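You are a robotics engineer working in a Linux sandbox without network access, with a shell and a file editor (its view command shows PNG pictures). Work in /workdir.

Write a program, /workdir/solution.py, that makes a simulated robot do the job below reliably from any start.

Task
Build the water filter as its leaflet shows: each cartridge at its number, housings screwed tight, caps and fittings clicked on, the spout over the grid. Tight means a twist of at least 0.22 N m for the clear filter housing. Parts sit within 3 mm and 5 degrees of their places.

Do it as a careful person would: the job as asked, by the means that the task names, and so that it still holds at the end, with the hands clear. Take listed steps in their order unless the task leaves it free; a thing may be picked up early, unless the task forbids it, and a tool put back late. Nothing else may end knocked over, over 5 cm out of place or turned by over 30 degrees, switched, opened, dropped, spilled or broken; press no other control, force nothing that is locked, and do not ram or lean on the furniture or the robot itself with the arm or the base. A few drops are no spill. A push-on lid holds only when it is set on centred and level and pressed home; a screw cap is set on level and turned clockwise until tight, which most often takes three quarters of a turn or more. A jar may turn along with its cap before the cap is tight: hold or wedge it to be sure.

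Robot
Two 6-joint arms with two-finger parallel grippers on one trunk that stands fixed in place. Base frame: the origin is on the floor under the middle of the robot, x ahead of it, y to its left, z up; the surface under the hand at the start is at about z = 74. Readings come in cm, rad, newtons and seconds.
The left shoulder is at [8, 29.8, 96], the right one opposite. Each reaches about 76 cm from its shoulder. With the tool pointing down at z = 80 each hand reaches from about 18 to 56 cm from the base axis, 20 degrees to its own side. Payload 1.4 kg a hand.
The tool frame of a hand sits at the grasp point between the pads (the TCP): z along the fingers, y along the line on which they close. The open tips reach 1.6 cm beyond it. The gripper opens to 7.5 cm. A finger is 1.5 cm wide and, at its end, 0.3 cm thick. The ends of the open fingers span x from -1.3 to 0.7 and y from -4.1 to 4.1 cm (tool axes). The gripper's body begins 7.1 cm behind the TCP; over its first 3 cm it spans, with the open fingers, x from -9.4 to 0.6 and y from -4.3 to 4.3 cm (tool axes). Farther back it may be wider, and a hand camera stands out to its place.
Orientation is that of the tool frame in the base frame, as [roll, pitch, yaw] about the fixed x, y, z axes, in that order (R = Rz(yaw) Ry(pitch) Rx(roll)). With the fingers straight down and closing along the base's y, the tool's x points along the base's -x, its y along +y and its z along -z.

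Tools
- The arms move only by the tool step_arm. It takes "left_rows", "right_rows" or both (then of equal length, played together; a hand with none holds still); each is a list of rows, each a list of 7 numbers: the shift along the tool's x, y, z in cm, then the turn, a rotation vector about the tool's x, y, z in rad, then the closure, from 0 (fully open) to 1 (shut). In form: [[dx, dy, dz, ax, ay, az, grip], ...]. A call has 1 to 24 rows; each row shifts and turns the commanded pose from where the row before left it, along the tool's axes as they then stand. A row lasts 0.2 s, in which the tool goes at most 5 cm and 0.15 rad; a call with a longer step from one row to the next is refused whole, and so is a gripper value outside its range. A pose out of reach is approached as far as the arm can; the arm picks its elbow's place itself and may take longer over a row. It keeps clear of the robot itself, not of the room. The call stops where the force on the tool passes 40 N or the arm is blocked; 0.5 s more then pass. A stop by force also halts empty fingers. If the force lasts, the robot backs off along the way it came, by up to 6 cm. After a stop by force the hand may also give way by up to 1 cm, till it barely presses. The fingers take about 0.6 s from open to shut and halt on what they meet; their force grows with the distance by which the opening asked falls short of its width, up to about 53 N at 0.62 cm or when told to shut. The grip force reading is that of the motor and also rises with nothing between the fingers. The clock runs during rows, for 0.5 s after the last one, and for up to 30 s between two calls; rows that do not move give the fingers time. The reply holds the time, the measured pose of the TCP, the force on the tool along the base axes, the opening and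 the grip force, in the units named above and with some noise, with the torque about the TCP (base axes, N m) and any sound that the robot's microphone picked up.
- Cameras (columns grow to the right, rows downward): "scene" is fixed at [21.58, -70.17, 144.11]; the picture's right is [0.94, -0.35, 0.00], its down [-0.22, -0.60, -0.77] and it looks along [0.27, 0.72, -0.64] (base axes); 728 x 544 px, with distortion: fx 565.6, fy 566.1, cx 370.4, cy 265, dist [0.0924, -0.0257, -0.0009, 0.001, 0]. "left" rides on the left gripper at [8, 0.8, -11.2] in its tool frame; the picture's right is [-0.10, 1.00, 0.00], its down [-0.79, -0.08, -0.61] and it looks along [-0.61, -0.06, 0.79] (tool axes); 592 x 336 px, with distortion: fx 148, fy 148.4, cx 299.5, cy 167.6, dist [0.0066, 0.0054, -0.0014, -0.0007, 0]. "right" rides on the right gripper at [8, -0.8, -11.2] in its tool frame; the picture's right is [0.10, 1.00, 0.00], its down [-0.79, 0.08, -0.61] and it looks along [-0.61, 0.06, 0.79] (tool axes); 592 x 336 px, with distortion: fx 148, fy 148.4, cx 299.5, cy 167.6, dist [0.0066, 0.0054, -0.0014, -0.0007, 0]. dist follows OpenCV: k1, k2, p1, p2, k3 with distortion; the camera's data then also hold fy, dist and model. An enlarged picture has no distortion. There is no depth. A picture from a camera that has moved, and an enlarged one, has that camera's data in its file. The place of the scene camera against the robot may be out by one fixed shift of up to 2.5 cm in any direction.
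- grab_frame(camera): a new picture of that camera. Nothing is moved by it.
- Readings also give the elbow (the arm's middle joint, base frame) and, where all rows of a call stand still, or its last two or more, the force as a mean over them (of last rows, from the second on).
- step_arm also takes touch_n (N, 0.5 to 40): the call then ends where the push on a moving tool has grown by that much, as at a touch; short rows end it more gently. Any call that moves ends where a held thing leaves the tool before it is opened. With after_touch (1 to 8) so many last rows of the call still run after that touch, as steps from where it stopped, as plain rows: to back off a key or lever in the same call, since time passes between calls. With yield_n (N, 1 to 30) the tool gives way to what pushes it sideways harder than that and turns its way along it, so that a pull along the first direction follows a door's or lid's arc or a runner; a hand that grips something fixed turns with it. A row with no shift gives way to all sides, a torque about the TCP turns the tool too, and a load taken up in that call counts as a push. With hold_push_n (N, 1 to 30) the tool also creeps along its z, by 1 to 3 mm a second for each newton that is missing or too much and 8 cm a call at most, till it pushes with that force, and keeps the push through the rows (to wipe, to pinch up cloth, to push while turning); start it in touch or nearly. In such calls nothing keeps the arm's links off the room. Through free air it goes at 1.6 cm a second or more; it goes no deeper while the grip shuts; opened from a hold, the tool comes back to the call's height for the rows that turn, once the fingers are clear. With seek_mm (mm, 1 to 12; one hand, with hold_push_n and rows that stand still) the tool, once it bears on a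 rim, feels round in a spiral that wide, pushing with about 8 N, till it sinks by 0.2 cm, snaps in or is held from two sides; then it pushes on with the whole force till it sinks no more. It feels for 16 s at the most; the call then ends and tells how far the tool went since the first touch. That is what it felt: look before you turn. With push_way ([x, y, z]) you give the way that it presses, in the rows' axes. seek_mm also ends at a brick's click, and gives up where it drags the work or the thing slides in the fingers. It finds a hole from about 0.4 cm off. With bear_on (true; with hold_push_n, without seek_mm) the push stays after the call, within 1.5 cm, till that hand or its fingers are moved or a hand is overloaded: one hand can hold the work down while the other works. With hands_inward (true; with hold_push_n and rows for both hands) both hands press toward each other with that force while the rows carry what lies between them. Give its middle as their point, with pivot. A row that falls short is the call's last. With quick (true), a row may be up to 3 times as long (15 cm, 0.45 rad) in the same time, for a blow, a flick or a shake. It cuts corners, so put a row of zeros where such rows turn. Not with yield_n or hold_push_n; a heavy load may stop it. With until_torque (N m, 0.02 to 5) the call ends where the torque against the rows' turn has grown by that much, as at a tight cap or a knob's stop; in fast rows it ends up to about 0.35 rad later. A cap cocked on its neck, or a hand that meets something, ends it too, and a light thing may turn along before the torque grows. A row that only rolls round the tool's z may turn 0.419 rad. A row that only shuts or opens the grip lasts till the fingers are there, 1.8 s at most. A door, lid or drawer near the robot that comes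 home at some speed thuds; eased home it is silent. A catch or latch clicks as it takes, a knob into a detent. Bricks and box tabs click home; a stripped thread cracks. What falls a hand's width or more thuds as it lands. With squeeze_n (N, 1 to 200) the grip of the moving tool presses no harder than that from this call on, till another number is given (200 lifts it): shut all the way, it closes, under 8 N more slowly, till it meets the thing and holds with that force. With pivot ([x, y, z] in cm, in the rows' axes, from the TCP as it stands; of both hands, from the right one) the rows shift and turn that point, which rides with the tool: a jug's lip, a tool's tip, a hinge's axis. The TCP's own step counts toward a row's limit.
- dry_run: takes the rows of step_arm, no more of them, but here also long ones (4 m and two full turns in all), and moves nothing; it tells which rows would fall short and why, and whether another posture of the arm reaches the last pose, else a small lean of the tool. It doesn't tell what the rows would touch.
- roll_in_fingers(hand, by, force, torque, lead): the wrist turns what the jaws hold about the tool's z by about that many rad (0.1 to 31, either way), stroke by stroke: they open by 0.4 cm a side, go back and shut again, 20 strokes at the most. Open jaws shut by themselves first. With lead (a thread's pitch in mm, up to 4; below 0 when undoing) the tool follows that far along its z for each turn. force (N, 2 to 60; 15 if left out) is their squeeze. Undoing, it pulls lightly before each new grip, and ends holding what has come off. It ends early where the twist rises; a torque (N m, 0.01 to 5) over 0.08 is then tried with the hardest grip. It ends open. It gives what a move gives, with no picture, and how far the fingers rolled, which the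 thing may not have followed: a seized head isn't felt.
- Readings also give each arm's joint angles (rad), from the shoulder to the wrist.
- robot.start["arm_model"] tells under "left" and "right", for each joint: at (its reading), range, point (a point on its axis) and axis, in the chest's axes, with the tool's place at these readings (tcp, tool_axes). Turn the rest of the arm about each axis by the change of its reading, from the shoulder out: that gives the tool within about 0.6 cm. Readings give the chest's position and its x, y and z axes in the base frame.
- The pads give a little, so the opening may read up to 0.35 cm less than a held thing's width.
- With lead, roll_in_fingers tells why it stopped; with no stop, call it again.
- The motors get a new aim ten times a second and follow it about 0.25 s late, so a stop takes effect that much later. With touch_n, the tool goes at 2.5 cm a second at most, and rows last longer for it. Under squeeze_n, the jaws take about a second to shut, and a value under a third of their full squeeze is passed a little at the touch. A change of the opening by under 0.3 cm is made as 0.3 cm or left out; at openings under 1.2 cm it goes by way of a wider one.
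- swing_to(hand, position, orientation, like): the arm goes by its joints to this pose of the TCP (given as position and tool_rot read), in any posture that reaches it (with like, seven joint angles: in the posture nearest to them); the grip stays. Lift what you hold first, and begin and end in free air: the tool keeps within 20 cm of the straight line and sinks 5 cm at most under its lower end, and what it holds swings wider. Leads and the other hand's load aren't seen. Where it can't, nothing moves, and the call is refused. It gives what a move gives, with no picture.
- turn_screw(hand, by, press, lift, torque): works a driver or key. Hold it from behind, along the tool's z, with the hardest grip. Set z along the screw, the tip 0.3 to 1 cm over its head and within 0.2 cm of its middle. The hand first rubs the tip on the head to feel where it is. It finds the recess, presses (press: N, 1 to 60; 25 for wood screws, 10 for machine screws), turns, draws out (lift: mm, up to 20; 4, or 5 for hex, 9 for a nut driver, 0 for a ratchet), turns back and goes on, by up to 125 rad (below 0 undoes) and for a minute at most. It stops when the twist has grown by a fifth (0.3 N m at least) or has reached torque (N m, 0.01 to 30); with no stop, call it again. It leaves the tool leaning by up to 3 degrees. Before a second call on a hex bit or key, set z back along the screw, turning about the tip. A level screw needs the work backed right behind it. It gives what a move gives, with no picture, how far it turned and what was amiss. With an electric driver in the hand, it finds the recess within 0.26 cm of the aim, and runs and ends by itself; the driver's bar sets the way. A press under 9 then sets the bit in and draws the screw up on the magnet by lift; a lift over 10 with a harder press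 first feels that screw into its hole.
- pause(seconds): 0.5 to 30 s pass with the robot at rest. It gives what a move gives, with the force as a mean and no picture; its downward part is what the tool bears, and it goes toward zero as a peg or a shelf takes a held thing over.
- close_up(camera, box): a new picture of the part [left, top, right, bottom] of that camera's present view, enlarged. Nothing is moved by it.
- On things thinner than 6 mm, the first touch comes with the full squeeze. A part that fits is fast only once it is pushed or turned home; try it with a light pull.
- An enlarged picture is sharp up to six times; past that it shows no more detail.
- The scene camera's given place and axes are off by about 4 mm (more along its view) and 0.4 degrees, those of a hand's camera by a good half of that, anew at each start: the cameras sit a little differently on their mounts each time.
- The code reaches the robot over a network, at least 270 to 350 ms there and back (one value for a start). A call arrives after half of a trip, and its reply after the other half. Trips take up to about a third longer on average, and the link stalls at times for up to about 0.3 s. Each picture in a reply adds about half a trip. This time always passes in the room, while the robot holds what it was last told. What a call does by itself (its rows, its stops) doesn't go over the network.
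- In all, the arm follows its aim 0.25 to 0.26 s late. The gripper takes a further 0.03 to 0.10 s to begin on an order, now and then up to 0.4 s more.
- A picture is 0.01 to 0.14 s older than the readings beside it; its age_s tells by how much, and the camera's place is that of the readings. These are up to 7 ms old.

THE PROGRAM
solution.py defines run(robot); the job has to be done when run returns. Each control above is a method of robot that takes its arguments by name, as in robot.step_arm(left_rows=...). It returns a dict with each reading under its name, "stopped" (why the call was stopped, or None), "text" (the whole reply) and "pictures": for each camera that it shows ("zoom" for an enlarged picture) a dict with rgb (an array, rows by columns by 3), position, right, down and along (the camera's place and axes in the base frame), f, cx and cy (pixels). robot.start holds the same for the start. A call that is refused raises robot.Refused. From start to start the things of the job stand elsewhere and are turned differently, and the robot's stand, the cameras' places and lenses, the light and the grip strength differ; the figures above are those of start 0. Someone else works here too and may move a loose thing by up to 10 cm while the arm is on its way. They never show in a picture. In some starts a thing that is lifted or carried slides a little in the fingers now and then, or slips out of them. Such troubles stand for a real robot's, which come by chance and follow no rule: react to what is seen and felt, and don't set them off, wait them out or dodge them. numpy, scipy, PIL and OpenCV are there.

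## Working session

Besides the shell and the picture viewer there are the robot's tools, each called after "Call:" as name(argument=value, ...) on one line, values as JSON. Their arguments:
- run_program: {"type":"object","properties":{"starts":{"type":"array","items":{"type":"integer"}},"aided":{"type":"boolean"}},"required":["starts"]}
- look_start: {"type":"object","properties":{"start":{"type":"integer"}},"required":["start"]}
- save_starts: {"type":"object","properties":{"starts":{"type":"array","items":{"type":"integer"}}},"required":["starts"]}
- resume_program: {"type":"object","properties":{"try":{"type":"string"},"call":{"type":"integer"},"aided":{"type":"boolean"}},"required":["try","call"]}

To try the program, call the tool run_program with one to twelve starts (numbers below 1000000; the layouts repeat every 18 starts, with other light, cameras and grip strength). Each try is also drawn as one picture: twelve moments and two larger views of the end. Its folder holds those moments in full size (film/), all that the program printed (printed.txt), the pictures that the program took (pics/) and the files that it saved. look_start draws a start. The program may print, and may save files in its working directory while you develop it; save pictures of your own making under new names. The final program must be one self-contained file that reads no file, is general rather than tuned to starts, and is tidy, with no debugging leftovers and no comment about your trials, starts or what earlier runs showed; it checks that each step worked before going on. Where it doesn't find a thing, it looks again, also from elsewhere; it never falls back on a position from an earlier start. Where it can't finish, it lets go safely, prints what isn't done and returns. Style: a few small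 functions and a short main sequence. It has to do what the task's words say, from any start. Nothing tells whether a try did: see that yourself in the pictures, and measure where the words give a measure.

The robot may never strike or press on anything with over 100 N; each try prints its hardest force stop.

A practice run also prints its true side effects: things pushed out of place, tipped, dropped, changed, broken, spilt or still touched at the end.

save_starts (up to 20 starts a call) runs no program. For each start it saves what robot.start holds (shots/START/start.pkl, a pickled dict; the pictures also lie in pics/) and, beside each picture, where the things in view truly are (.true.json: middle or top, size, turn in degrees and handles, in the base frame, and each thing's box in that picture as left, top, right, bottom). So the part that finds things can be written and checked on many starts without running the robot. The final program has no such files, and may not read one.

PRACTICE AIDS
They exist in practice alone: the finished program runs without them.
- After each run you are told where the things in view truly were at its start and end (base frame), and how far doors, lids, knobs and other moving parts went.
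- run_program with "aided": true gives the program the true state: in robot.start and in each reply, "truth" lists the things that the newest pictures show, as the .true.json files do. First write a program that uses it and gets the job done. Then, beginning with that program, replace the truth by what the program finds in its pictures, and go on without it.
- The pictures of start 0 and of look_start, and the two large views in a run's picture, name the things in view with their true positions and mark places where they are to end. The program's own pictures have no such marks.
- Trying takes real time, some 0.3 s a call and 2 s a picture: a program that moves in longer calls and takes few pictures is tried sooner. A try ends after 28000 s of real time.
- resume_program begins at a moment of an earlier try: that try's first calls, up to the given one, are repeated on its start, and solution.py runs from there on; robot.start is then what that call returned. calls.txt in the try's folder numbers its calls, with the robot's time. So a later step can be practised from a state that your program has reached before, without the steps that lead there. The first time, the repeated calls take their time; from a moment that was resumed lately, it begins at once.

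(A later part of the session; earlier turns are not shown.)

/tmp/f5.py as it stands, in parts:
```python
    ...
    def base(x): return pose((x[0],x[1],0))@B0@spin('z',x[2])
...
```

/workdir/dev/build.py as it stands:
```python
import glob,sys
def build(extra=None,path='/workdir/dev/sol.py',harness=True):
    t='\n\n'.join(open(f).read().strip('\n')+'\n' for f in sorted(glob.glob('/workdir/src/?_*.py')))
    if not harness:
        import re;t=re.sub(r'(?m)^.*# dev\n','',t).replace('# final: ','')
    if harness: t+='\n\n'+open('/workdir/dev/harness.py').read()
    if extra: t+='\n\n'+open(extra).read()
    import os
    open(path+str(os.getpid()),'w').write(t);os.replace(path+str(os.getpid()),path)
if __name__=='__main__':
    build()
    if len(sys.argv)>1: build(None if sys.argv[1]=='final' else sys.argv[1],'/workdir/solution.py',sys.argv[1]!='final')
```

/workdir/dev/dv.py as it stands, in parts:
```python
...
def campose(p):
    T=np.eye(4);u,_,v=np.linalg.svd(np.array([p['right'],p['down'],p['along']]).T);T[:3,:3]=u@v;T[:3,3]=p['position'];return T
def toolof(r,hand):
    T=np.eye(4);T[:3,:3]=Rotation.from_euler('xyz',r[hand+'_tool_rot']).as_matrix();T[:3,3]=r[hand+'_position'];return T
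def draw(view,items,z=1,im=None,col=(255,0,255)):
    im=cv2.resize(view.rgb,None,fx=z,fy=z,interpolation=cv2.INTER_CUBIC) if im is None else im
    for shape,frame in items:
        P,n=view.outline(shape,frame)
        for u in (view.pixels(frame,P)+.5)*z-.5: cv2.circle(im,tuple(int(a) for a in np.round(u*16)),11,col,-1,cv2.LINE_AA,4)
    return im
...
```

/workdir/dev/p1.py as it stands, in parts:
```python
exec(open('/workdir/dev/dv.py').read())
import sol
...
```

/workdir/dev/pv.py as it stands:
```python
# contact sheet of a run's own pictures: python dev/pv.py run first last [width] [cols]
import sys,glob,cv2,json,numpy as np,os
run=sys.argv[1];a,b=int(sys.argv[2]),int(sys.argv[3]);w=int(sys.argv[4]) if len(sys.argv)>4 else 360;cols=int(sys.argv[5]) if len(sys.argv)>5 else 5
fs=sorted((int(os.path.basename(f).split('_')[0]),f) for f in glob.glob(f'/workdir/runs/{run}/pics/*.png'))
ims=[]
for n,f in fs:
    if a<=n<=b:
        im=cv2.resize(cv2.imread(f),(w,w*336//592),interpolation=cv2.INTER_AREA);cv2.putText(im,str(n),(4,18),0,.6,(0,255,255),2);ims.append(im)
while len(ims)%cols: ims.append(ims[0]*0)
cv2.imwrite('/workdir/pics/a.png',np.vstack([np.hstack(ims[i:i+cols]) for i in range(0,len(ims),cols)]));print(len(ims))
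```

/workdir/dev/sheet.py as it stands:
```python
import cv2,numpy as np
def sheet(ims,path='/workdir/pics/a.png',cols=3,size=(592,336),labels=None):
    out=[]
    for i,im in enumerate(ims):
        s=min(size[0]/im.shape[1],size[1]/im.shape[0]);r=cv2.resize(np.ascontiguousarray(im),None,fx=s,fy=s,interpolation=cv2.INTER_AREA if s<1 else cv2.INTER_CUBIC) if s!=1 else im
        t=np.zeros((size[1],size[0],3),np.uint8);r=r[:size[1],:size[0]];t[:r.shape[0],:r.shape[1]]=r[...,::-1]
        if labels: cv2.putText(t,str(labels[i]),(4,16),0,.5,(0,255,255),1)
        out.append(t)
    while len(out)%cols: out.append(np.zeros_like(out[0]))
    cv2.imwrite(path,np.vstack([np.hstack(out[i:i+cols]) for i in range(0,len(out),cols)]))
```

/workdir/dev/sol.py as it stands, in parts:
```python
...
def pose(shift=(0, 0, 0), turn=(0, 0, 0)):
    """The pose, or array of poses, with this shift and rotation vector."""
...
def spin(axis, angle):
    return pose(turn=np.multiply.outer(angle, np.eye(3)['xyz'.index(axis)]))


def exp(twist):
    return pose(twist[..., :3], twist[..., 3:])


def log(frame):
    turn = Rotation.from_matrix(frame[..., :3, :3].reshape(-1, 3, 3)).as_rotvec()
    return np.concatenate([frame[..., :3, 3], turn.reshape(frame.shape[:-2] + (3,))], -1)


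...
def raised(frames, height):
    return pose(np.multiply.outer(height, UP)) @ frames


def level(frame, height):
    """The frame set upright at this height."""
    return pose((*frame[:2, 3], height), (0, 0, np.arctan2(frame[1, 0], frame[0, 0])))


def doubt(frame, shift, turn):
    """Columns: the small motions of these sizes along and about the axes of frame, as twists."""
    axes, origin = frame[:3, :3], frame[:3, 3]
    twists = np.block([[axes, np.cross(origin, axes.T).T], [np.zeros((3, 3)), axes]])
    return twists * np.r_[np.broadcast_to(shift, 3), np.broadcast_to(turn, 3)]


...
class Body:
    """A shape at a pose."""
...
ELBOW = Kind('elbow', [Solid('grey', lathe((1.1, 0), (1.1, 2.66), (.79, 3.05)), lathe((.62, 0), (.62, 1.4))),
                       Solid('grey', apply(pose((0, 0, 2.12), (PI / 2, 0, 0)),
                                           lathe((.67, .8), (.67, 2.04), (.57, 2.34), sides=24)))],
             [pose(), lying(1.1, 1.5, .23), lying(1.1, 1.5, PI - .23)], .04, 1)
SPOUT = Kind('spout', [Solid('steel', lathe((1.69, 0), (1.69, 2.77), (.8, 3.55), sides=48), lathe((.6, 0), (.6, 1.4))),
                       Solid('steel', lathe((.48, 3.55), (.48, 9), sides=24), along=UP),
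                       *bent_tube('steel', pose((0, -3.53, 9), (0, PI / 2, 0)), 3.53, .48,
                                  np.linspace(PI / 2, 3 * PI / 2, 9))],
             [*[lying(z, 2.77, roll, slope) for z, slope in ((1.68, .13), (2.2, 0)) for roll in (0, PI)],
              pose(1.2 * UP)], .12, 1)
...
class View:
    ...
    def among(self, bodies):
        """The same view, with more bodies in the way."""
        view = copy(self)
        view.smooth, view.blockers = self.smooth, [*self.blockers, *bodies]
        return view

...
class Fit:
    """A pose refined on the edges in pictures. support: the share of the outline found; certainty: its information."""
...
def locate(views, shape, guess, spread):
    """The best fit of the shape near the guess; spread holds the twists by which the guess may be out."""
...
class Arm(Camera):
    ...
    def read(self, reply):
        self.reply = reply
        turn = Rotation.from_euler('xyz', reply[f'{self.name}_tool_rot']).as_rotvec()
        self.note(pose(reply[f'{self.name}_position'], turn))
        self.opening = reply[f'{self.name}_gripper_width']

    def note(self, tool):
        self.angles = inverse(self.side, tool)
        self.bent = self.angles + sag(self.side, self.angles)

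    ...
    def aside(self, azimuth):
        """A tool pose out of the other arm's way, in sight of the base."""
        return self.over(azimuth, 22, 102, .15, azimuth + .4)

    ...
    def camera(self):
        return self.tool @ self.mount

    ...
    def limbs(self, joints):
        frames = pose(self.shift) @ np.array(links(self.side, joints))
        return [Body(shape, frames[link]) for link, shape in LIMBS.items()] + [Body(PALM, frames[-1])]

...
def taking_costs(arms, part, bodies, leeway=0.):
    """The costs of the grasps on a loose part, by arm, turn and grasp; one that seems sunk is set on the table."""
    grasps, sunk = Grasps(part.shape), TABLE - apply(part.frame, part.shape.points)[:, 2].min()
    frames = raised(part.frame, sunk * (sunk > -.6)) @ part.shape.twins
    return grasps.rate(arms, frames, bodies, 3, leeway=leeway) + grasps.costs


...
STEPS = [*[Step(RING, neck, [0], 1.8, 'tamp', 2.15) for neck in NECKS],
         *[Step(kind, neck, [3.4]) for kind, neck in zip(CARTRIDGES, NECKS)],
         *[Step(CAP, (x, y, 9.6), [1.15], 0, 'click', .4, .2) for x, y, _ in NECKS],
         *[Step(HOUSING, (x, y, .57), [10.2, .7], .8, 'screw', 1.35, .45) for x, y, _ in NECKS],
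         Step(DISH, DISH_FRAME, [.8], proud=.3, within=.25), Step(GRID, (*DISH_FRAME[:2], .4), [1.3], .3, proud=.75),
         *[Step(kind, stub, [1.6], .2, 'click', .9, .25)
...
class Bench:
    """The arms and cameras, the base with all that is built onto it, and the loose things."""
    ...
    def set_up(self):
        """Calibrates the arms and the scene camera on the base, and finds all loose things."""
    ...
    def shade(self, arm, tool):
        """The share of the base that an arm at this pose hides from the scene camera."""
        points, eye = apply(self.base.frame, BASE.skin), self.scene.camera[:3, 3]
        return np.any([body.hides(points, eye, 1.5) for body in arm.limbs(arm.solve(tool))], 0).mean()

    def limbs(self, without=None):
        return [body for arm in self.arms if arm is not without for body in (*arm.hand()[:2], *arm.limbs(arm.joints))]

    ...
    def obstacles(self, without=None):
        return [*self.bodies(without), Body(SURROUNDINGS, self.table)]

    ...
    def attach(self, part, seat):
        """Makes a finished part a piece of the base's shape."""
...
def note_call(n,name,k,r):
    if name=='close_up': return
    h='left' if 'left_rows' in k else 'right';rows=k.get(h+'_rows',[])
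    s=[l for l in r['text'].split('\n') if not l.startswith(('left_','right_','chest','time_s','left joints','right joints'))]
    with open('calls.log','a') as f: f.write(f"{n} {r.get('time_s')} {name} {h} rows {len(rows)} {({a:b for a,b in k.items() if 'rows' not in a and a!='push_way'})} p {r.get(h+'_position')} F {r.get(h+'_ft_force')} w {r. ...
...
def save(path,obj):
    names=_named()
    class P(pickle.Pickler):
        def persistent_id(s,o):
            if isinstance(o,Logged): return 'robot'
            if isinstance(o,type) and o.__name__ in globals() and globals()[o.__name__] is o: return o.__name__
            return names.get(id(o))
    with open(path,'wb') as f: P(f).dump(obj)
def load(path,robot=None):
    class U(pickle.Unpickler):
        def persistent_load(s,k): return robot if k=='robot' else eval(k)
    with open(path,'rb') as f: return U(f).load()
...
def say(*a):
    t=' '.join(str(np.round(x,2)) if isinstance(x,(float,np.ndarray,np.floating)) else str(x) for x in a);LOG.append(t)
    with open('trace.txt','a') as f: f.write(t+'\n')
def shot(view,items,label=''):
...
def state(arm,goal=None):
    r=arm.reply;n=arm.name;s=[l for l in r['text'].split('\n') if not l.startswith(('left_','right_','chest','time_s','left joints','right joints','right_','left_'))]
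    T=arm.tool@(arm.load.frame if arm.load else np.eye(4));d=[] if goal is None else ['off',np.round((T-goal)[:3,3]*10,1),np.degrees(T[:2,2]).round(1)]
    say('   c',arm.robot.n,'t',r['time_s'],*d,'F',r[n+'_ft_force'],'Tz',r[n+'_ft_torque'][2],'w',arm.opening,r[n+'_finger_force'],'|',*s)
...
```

View /workdir/pics/b.png

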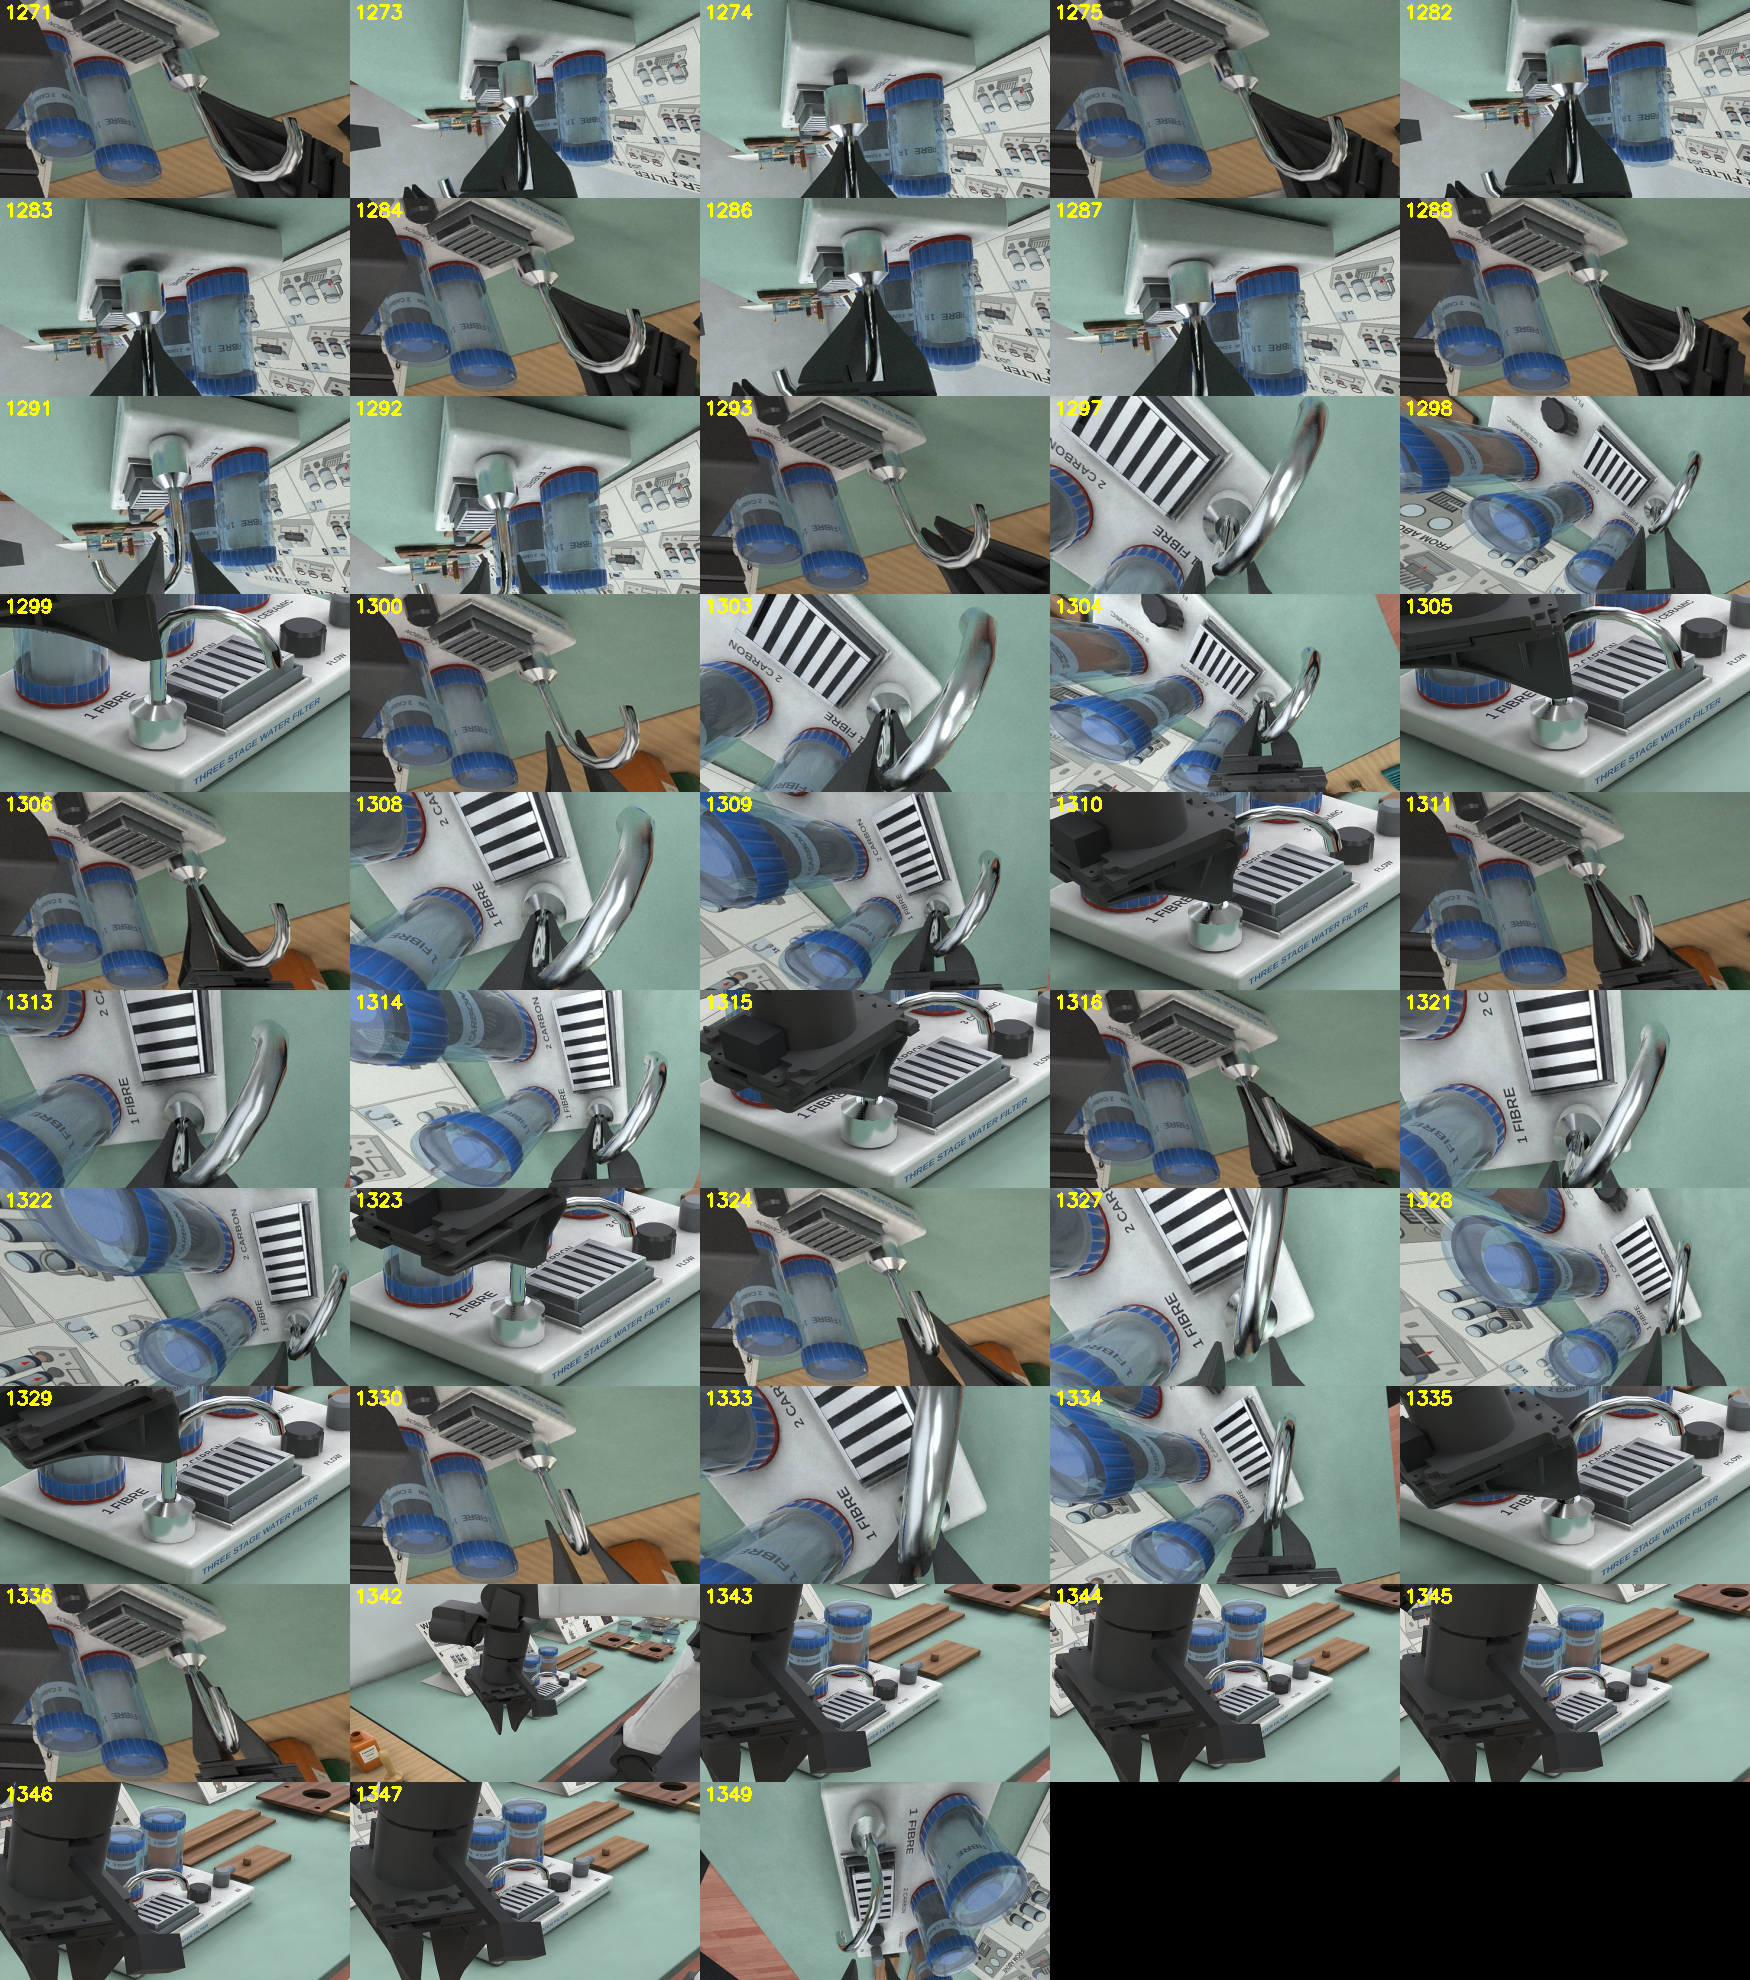

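View /workdir/pics/a.png

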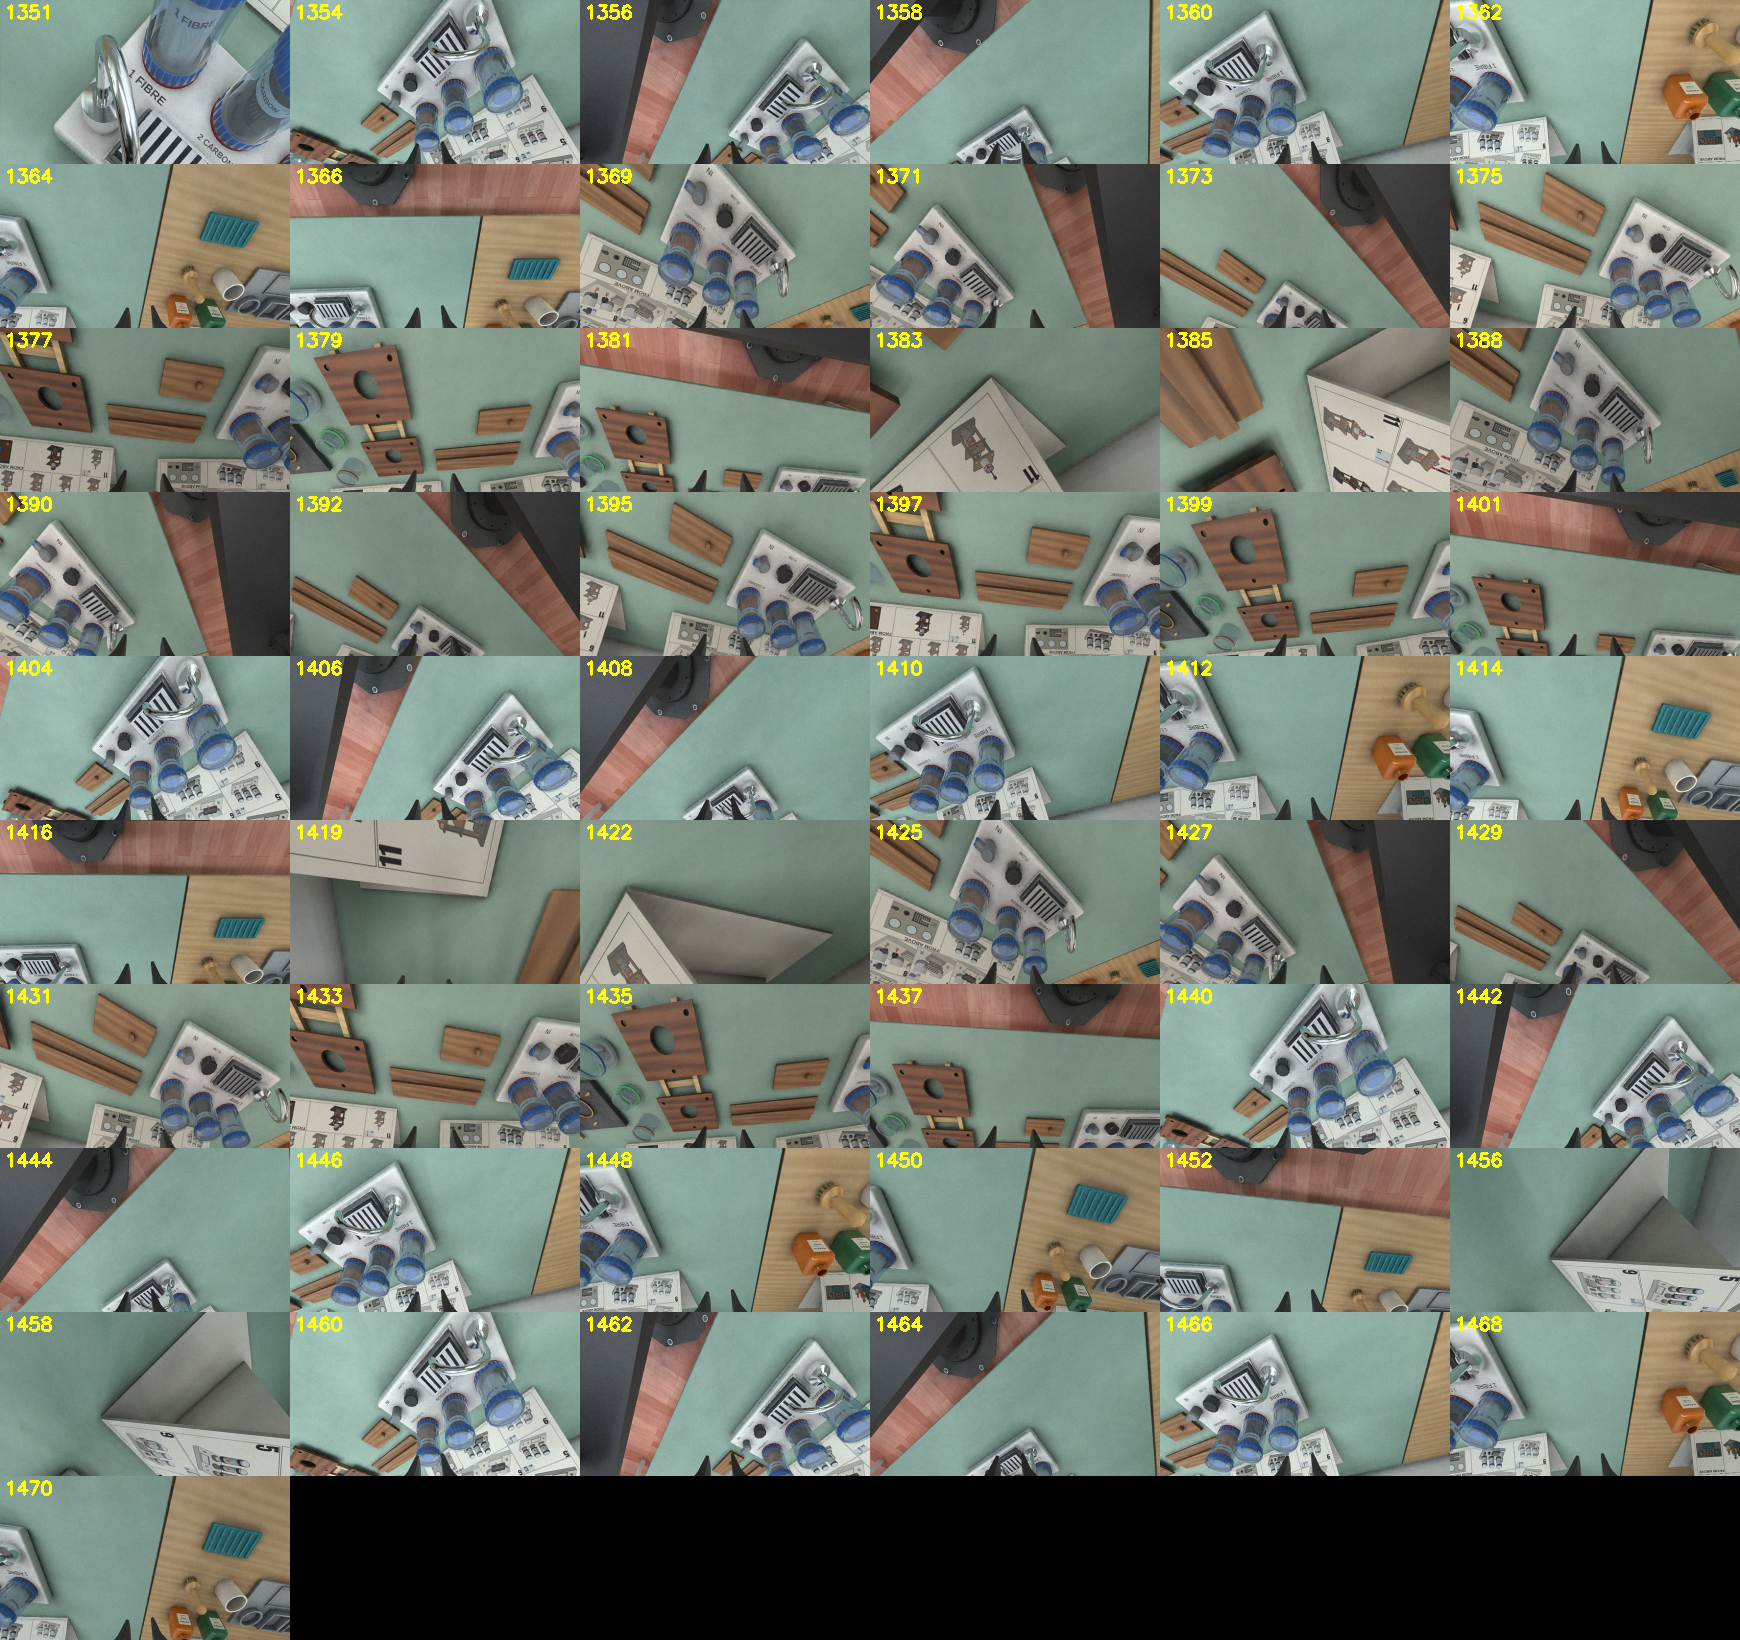

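```bash
cd /workdir
cat > dev/replay.py <<'E'
exec(open('/workdir/dev/dv.py').read())
import glob,os,sol
def pic(run,n):
    f=f'/workdir/runs/{run}/pics/{n:03d}_zoom';p=json.load(open(f+'.json'));p['rgb']=cv2.imread(f+'.png')[...,::-1].copy();return p
def numbers(run): return sorted(int(os.path.basename(f).split('_')[0]) for f in glob.glob(f'/workdir/runs/{run}/pics/*_zoom.png'))
class Fake(Logged):
    class Refused(Exception): pass
    def __init__(s,run):
        s.run=run;s.start=pickle.load(open(f'/workdir/shots/{run.split("start")[1]}/start.pkl','rb'));s.state={k:v for k,v in s.start.items() if k.startswith(('left','right'))};s.queue=numbers(run);s.n=s.t=0
        s.mount={h:inv(toolof(s.start,h))@campose(s.start['pictures'][h]) for h in('left','right')}
    def put(s,h,T): s.state[h+'_position']=list(T[:3,3]);s.state[h+'_tool_rot']=list(Rotation.from_matrix(T[:3,:3]).as_euler('xyz'))
    def step_arm(s,**k):
        h='left' if 'left_rows' in k else 'right';T=toolof(s.state,h)
        for r in k[h+'_rows']: T=T@exp(np.array(r[:6]))
        s.put(h,T);s.state[h+'_gripper_width']=7.5*(1-r[6]);return dict(s.state,stopped=None,text='')
    def close_up(s,camera,box):
        s.last=s.queue.pop(0);p=pic(s.run,s.last)
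        if camera!='scene': s.put(camera,campose(p)@inv(s.mount[camera]))
        return {'pictures':{'zoom':p}}
if __name__=='__main__':
    run=sys.argv[1];os.makedirs(f'/tmp/re_{run}',exist_ok=True);os.chdir(f'/tmp/re_{run}');open('trace.txt','w')
    robot=Fake(run);b=Bench(robot);b.set_up();print('last pic',robot.last);print(open('trace.txt').read())
    save(f'/workdir/runs/{run}/state0.pkl',(b,0,0))
E
cd dev; (python replay.py 041_start102 > /tmp/r102.txt 2>&1 &) ; python replay.py 041_start103 > /tmp/r103.txt 2>&1; sleep 15; cat /tmp/r102.txt /tmp/r103.txt; nproc
```

```text
last pic 92
  find base #0  sup 0.81 n 1257 d [-0.5  3.   3.9] mm tilt 3.2
  find base #1  sup 0.78 n 1190 d [ 5.4  7.5 -4.8] mm tilt 1.8
sights 12 [47.39  7.67] 0.02
  find base #2  sup 0.86 n 1311 d [-1.2 -1.3  7.2] mm tilt 0.1
  stock leaflet [72.  8. 87.] up 1.0 0.77 0.43
  stock orange cartridge [45. 27. 79.] up 1.0 0.73 0.61
  stock ring rack [ 58. -22.  74.] up 1.0 0.62 0.65
  stock spout rack [ 48. -15.  75.] up 1.0 0.57 0.65
  stock cap [39. 41. 75.] up 1.0 0.75 0.71
  stock cap [38. 31. 75.] up 1.0 0.7 0.7
  stock cap [28. 13. 75.] up 1.0 0.53 0.65
  stock housing [68. 44. 77.] up 0.01 0.69 0.6
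  stock housing [56. 27. 77.] up -0.02 0.55 0.49
  stock housing [55. 36. 80.] up 1.0 0.57 0.45
  stock black cartridge [31. 31. 79.] up 1.0 0.72 0.66
  stock white cartridge [47. 38. 79.] up 1.0 0.71 0.66
  stock grid [ 34. -25.  75.] up 1.0 0.64 0.45
  stock dish [ 35. -13.  75.] up 1.0 0.54 0.63
  stock knob [ 46. -31.  75.] up 1.0 0.6 0.61
  stock spout [ 49. -18.  75.] up -0.04 0.53 0.44
  stock elbow [59.  8. 75.] up 0.08 0.45 0.55
  stock ring [ 58. -30.  76.] up 1.0 0.65 0.57
  stock ring [ 59. -13.  76.] up 1.0 0.63 0.59
  stock ring [ 59. -22.  76.] up 1.0 0.64 0.54
  stock spout [ 49. -18.  75.] up -0.04 0.53 0.44

last pic 91
  find base #0  sup 0.81 n 1245 d [ 11.2  -4.1 -17. ] mm tilt 4.4
  find base #1  sup 0.79 n 1216 d [ 20.5   1.9 -18.6] mm tilt 5.2
sights 12 [49.69  1.36] -0.0
  find base #2  sup 0.89 n 527 d [-2.6 80.2  9.6] mm tilt 0.2
  stock leaflet [73. -3. 88.] up 1.0 0.81 0.58
  stock orange cartridge [51. 20. 79.] up 1.0 0.65 0.56
  stock ring rack [ 58. -27.  75.] up 1.0 0.7 0.68
  stock spout rack [ 47. -21.  75.] up 1.0 0.7 0.69
  stock cap [30. 28. 75.] up 1.0 0.85 0.71
  stock cap [33. 15. 75.] up 1.0 0.75 0.71
  stock cap [32.  4. 75.] up 1.0 0.66 0.7
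  stock housing [58. 40. 77.] up 0.01 0.67 0.52
  stock housing [60. 27. 77.] up -0.0 0.54 0.51
  stock housing [59. 20. 80.] up 1.0 0.52 0.36
  stock black cartridge [45. 38. 79.] up 1.0 0.81 0.64
  stock white cartridge [39. 32. 79.] up 1.0 0.72 0.66
  stock grid [ 49. -35.  76.] up 1.0 0.65 0.48
  stock dish [ 38. -24.  75.] up 1.0 0.65 0.64
  stock knob [35. -9. 75.] up 1.0 0.73 0.63
  stock spout [ 48. -15.  75.] up 0.02 0.63 0.62
  stock elbow [37.  7. 75.] up 0.02 0.66 0.63
  stock ring [ 59. -27.  76.] up 1.0 0.76 0.66
  stock ring [ 59. -35.  76.] up 1.0 0.74 0.61
  stock ring [ 59. -18.  76.] up 1.0 0.76 0.66
  stock housing [59. 20. 80.] up 1.0 0.52 0.36

2
```

```bash
cd /workdir/dev; cat > /tmp/a1.py <<'E'
exec(open('/workdir/dev/dv.py').read())
b,_,_=load('/workdir/runs/041_start102/state0.pkl')
for step in STEPS:
    built=[Body(d.kind,b.base.frame@d.seat) for d in STEPS[:STEPS.index(step)] if d.kind is not step.kind]
    if step is not next(s for s in STEPS if s.kind is step.kind): continue
    for part in b.loose:
        if part.shape is step.kind:
            t=time.process_time()
            print(step.kind.name,[[round(float(taking_costs(b.arms,part,b.obstacles(part)+m,l).min()),2) for m in ([],built)] for l in (0,.1,.2,.3)],round(time.process_time()-t,1))
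e=[p for p in b.loose if p.shape is ELBOW][0];print(inv(b.base.frame)@e.frame)
b3,_,_=load('/workdir/runs/041_start103/state0.pkl')
print(b3.scene.camera[:3,3],b3.base.frame[:3,3])
for arm in b3.arms: print([round(b3.shade(arm,arm.aside(a)),2) for a in (.6,.9,1.2,1.5)],arm.parked[:3,3])
import glob
for d in sorted(glob.glob('/workdir/shots/*')):
    S=pickle.load(open(d+'/start.pkl','rb'));print(d.split('/')[-1],np.round(S['pictures']['scene']['position']),end='; ')
E
python /tmp/a1.py
```

```text
ring [[2.37, 2.37], [2.37, 2.37], [2.37, 2.37], [2.37, 2.37]] 1.7
ring [[2.56, 2.56], [2.56, 2.56], [2.56, 2.56], [2.56, 2.56]] 0.4
ring [[2.45, 2.45], [2.45, 2.45], [2.45, 2.45], [2.45, 2.45]] 0.5
white cartridge [[1.54, 1.54], [1.54, 1.54], [1.54, 1.54], [1.54, 1.54]] 1.7
black cartridge [[0.98, 0.98], [0.98, 0.98], [0.98, 0.98], [0.98, 0.98]] 3.0
orange cartridge [[1.45, 1.45], [1.45, 1.45], [1.45, 1.45], [1.45, 1.45]] 2.4
cap [[2.17, 2.17], [2.17, 2.17], [2.17, 2.17], [2.17, 2.17]] 0.5
cap [[2.28, 2.28], [2.28, 2.28], [2.28, 2.28], [2.28, 2.28]] 0.4
cap [[1.79, 1.79], [1.79, 1.79], [1.79, 1.79], [1.79, 1.79]] 1.2
housing [[3.61, 3.61], [3.61, 3.61], [3.61, 3.61], [3.61, 3.61]] 0.7
housing [[2.72, 3.48], [2.72, 3.48], [2.72, 3.48], [2.72, 3.48]] 0.7
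housing [[1.81, 1.81], [1.81, 1.81], [1.81, 1.81], [1.81, 1.81]] 2.3
dish [[1.54, 1.54], [1.54, 1.54], [1.54, 1.54], [1.54, 1.54]] 0.9
grid [[1.17, 1.17], [1.17, 1.17], [1.17, 1.17], [1.17, 1.17]] 0.6
elbow [[inf, inf], [inf, inf], [8.42, inf], [8.42, inf]] 0.3
knob [[1.67, 1.67], [1.67, 1.67], [1.67, 1.67], [1.67, 1.67]] 1.2
spout [[2.3, 2.3], [2.3, 2.3], [2.3, 2.3], [2.3, 2.3]] 1.2
[[-0.055  0.49  -0.87  13.466]
 [-0.255  0.835  0.487 -0.385]
 [ 0.965  0.249  0.079 -2.484]
 [ 0.     0.     0.     1.   ]]
[ -2.63   69.206 138.177] [49.686  1.358 77.3  ]
[np.float64(1.0), np.float64(1.0), np.float64(1.0), np.float64(1.0)] [ 24.157  42.422 102.   ]
[np.float64(0.0), np.float64(0.0), np.float64(0.0), np.float64(0.0)] [ 24.157 -42.422 102.   ]
0 [ 22. -70. 144.]; 1 [ 25.  68. 140.]; 10 [ 32. -78. 122.]; 100 [-14.  61. 191.]; 101 [ 23.  31. 178.]; 102 [-18. -52. 189.]; 103 [ -6.  70. 139.]; 104 [ 26.  77. 145.]; 105 [ 31. -68. 149.]; 11 [ -6. -57. 190.]; 12 [ 17.  84. 138.]; 13 [ 32. -77. 140.]; 14 [ 11.  86. 183.]; 15 [ 38. -71. 146.]; 16 [ 22.  63. 159.]; 17 [  6.  38. 166.]; 2 [ 15. -95. 170.]; 3 [-20.  77. 140.]; 4 [ 15.  -3. 184.]; 5 [ 11. -93. 174.]; 6 [-12. 126. 208.]; 7 [ 11. 147. 172.]; 8 [  8.  85. 193.]; 9 [  6. -70. 141.]; 900 [  -7. -115.  200.]; 901 [ 14. -86. 136.]; 902 [  1. 104. 158.]; 903 [  3. -40. 168.]; 904 [-18.  43. 162.]; 905 [  6.  86. 116.]; 906 [ 21.  91. 139.]; 907 [ 39.  66. 161.]; 908 [-10. -36. 161.]; 909 [  2. -81. 112.]; 910 [ 18. -14. 180.]; 911 [ 20. -78. 118.]; 912 [-11. -45. 197.]; 913 [-61.  77. 207.]; 914 [ 10. 183. 209.]; 915 [  9. -86. 175.]; 916 [ 16. -14. 179.]; 917 [   8. -103.  173.]; 918 [ 20. -97. 167.]; 919 [ 19. -79. 147.]; 
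```

```bash
cd /workdir/dev; cat > /tmp/a2.py <<'E'
__name__='x'
exec(open('/workdir/dev/replay.py').read())
run='041_start103'
b,_,_=load(f'/workdir/runs/{run}/state0.pkl')
def build_to(b,n):
    for st in STEPS[:n]:
        p=[p for p in b.loose if p.shape is st.kind][0];p.frame=b.base.frame@st.seat;b.attach(p,st.seat)
build_to(b,16)
L,R=b.arms
def view(n,cam,opening=None):
    p=pic(run,n)
    if cam is not b.scene:
        cam.note(campose(p)@inv(cam.stated_mount))
        if opening is not None: cam.opening=opening
    return cam.view(p,[])
def fitbase(views,guess,shift=1.2):
    spread=doubt(inv(guess)@pose((guess@STEPS[16].seat)[:3,3]),shift,(.006,.006,shift/20))
    f=locate(views,b.base.shape,guess,spread);return locate(views,b.base.shape,f.frame,spread*.2/shift)
E
cat > /tmp/a3.py <<'E'
exec(open('/tmp/a2.py').read())
import os;os.chdir('/tmp')
st=STEPS[16];guess=b.base.frame;ims=[]
for h,s,i,op in (((1297,1298),1299,1300,2.26),((1303,1304),1305,1306,.9),((1308,1309),1310,1311,.9),((1313,1314),1315,1316,.9),((1321,1322),1323,1324,2.2),((1327,1328),1329,1330,2.2),((1333,1334),1335,1336,.9)):
    vs=[view(n,L,op) for n in h];fb=fitbase(vs,guess);base=fb.frame;guess=level(base,77.3)
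    out=[vs[0].among([Body(b.base.shape,base)])];txt=f'{h} base {fb.support:.2f} {fb.found:.0f} {base[:3,3]} {np.degrees(log(base)[3:])}'
    for n,cam in ((s,b.scene),(i,R)):
        v=view(n,cam,7.5).among(b.limbs(cam));f=fitbase([v],guess);txt+=f' | {f.support:.2f} {f.found:.0f}'
        v.camera=base@inv(f.frame)@v.camera;out.append(v.among([Body(b.base.shape,base)]))
    print(txt);res=[]
    for a in range(-180,180,10):
        fr=raised(base@st.seat,.15)@spin('z',np.radians(a));f=Fit(out,SPOUT,fr,fr,doubt(pose(),(.08,.08,.2),(.02,.02,.1)));res.append((f.support*f.found,a,f))
    res.sort(key=lambda r:-r[0])
    for sc,a,f in res[:3]:
        l=inv(base@st.seat)@f.frame;print('   ',a,f'{f.support:.2f} {f.found:.0f}',l[:3,3],np.degrees(log(l)[3:]).round(1),[round(Fit([v],SPOUT,f.frame,f.frame,doubt(pose(),.001,.0001)).support,2) for v in out])
    ims+=[draw(v,[(SPOUT,res[0][2].frame)]) for v in out]
sheet(ims,cols=3,size=(560,318))
E
python /tmp/a3.py
```

```text
(1297, 1298) base 0.55 1506 [48.973  1.799 77.149] [-0.322  0.179  1.3  ] | 0.50 543 | 0.58 182
    -80 0.61 508 [-0.006 -0.036  0.168] [  0.4  -0.2 -79.5] [np.float64(0.43), np.float64(0.7), np.float64(0.7)]
    -70 0.55 428 [-0.013 -0.043  0.174] [  0.1  -0.3 -70. ] [np.float64(0.38), np.float64(0.58), np.float64(0.65)]
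    -90 0.51 437 [-0.011 -0.038  0.17 ] [  0.3  -0.1 -91. ] [np.float64(0.35), np.float64(0.61), np.float64(0.57)]
(1303, 1304) base 0.59 1474 [48.974  1.807 77.187] [-0.121 -0.297  1.228] | 0.48 459 | 0.58 178
    -80 0.57 391 [0.031 0.008 0.169] [  0.3   0.  -79.7] [np.float64(0.46), np.float64(0.55), np.float64(0.69)]
    -70 0.51 344 [ 0.051 -0.013  0.147] [  0.1  -0.3 -70. ] [np.float64(0.47), np.float64(0.58), np.float64(0.48)]
    -90 0.48 341 [0.037 0.008 0.163] [  0.3   0.1 -90.5] [np.float64(0.37), np.float64(0.56), np.float64(0.48)]
(1308, 1309) base 0.61 1346 [49.014  1.695 77.323] [ 0.223 -0.155  1.612] | 0.53 478 | 0.57 177
    -30 0.54 296 [-0.046 -0.012  0.202] [  0.1  -0.1 -29.6] [np.float64(0.37), np.float64(0.5), np.float64(0.67)]
    -50 0.49 322 [-0.016 -0.053  0.115] [ -0.1   0.2 -51.3] [np.float64(0.45), np.float64(0.5), np.float64(0.52)]
    -160 0.61 247 [-0.031 -0.024  0.209] [   1.3   -0.9 -161.9] [np.float64(0.46), np.float64(0.69), np.float64(0.64)]
(1313, 1314) base 0.61 1259 [49.002  1.648 77.471] [-0.028  0.266  1.692] | 0.50 409 | 0.57 179
    -40 0.50 296 [0.056 0.087 0.151] [  0.8  -0.6 -39.1] [np.float64(0.52), np.float64(0.35), np.float64(0.62)]
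    -30 0.46 252 [0.014 0.045 0.167] [ -0.3  -0.2 -30. ] [np.float64(0.39), np.float64(0.31), np.float64(0.62)]
    -50 0.44 265 [0.074 0.08  0.145] [  0.1  -1.  -48. ] [np.float64(0.44), np.float64(0.33), np.float64(0.52)]
(1321, 1322) base 0.64 1381 [49.073  1.978 77.505] [-0.245  0.506  1.344] | 0.55 611 | 0.57 179
    -40 0.56 375 [ 0.031 -0.033  0.012] [ -0.1  -0.1 -39.4] [np.float64(0.42), np.float64(0.69), np.float64(0.58)]
    -30 0.54 325 [ 0.001 -0.007  0.041] [ -0.1   0.  -29.9] [np.float64(0.44), np.float64(0.64), np.float64(0.53)]
    -50 0.48 343 [ 0.033 -0.045  0.013] [ -0.2  -0.2 -49.5] [np.float64(0.39), np.float64(0.64), np.float64(0.45)]
(1327, 1328) base 0.58 1530 [49.079  1.994 77.25 ] [-0.114  0.534  1.56 ] | 0.54 596 | 0.58 180
    -40 0.63 419 [ 0.021 -0.017  0.021] [  0.1  -0.2 -38.9] [np.float64(0.45), np.float64(0.72), np.float64(0.67)]
    -30 0.53 355 [-0.011 -0.014  0.05 ] [ -0.3   0.1 -30. ] [np.float64(0.38), np.float64(0.57), np.float64(0.6)]
    100 0.58 291 [ 0.018 -0.027  0.042] [-0.7 -0.  98.6] [np.float64(0.51), np.float64(0.76), np.float64(0.52)]
(1333, 1334) base 0.54 1313 [48.985  1.786 77.278] [-0.358  0.001  1.376] | 0.55 454 | 0.57 178
    -40 0.56 312 [ 0.007 -0.024  0.021] [ -0.2  -0.5 -38.4] [np.float64(0.18), np.float64(0.7), np.float64(0.63)]
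    160 0.57 204 [-0.003 -0.029  0.04 ] [ -0.4   0.5 160.6] [np.float64(0.33), np.float64(0.7), np.float64(0.66)]
    -50 0.43 261 [-0.011 -0.03   0.039] [ -0.5  -0.2 -48.4] [np.float64(0.22), np.float64(0.54), np.float64(0.48)]
```

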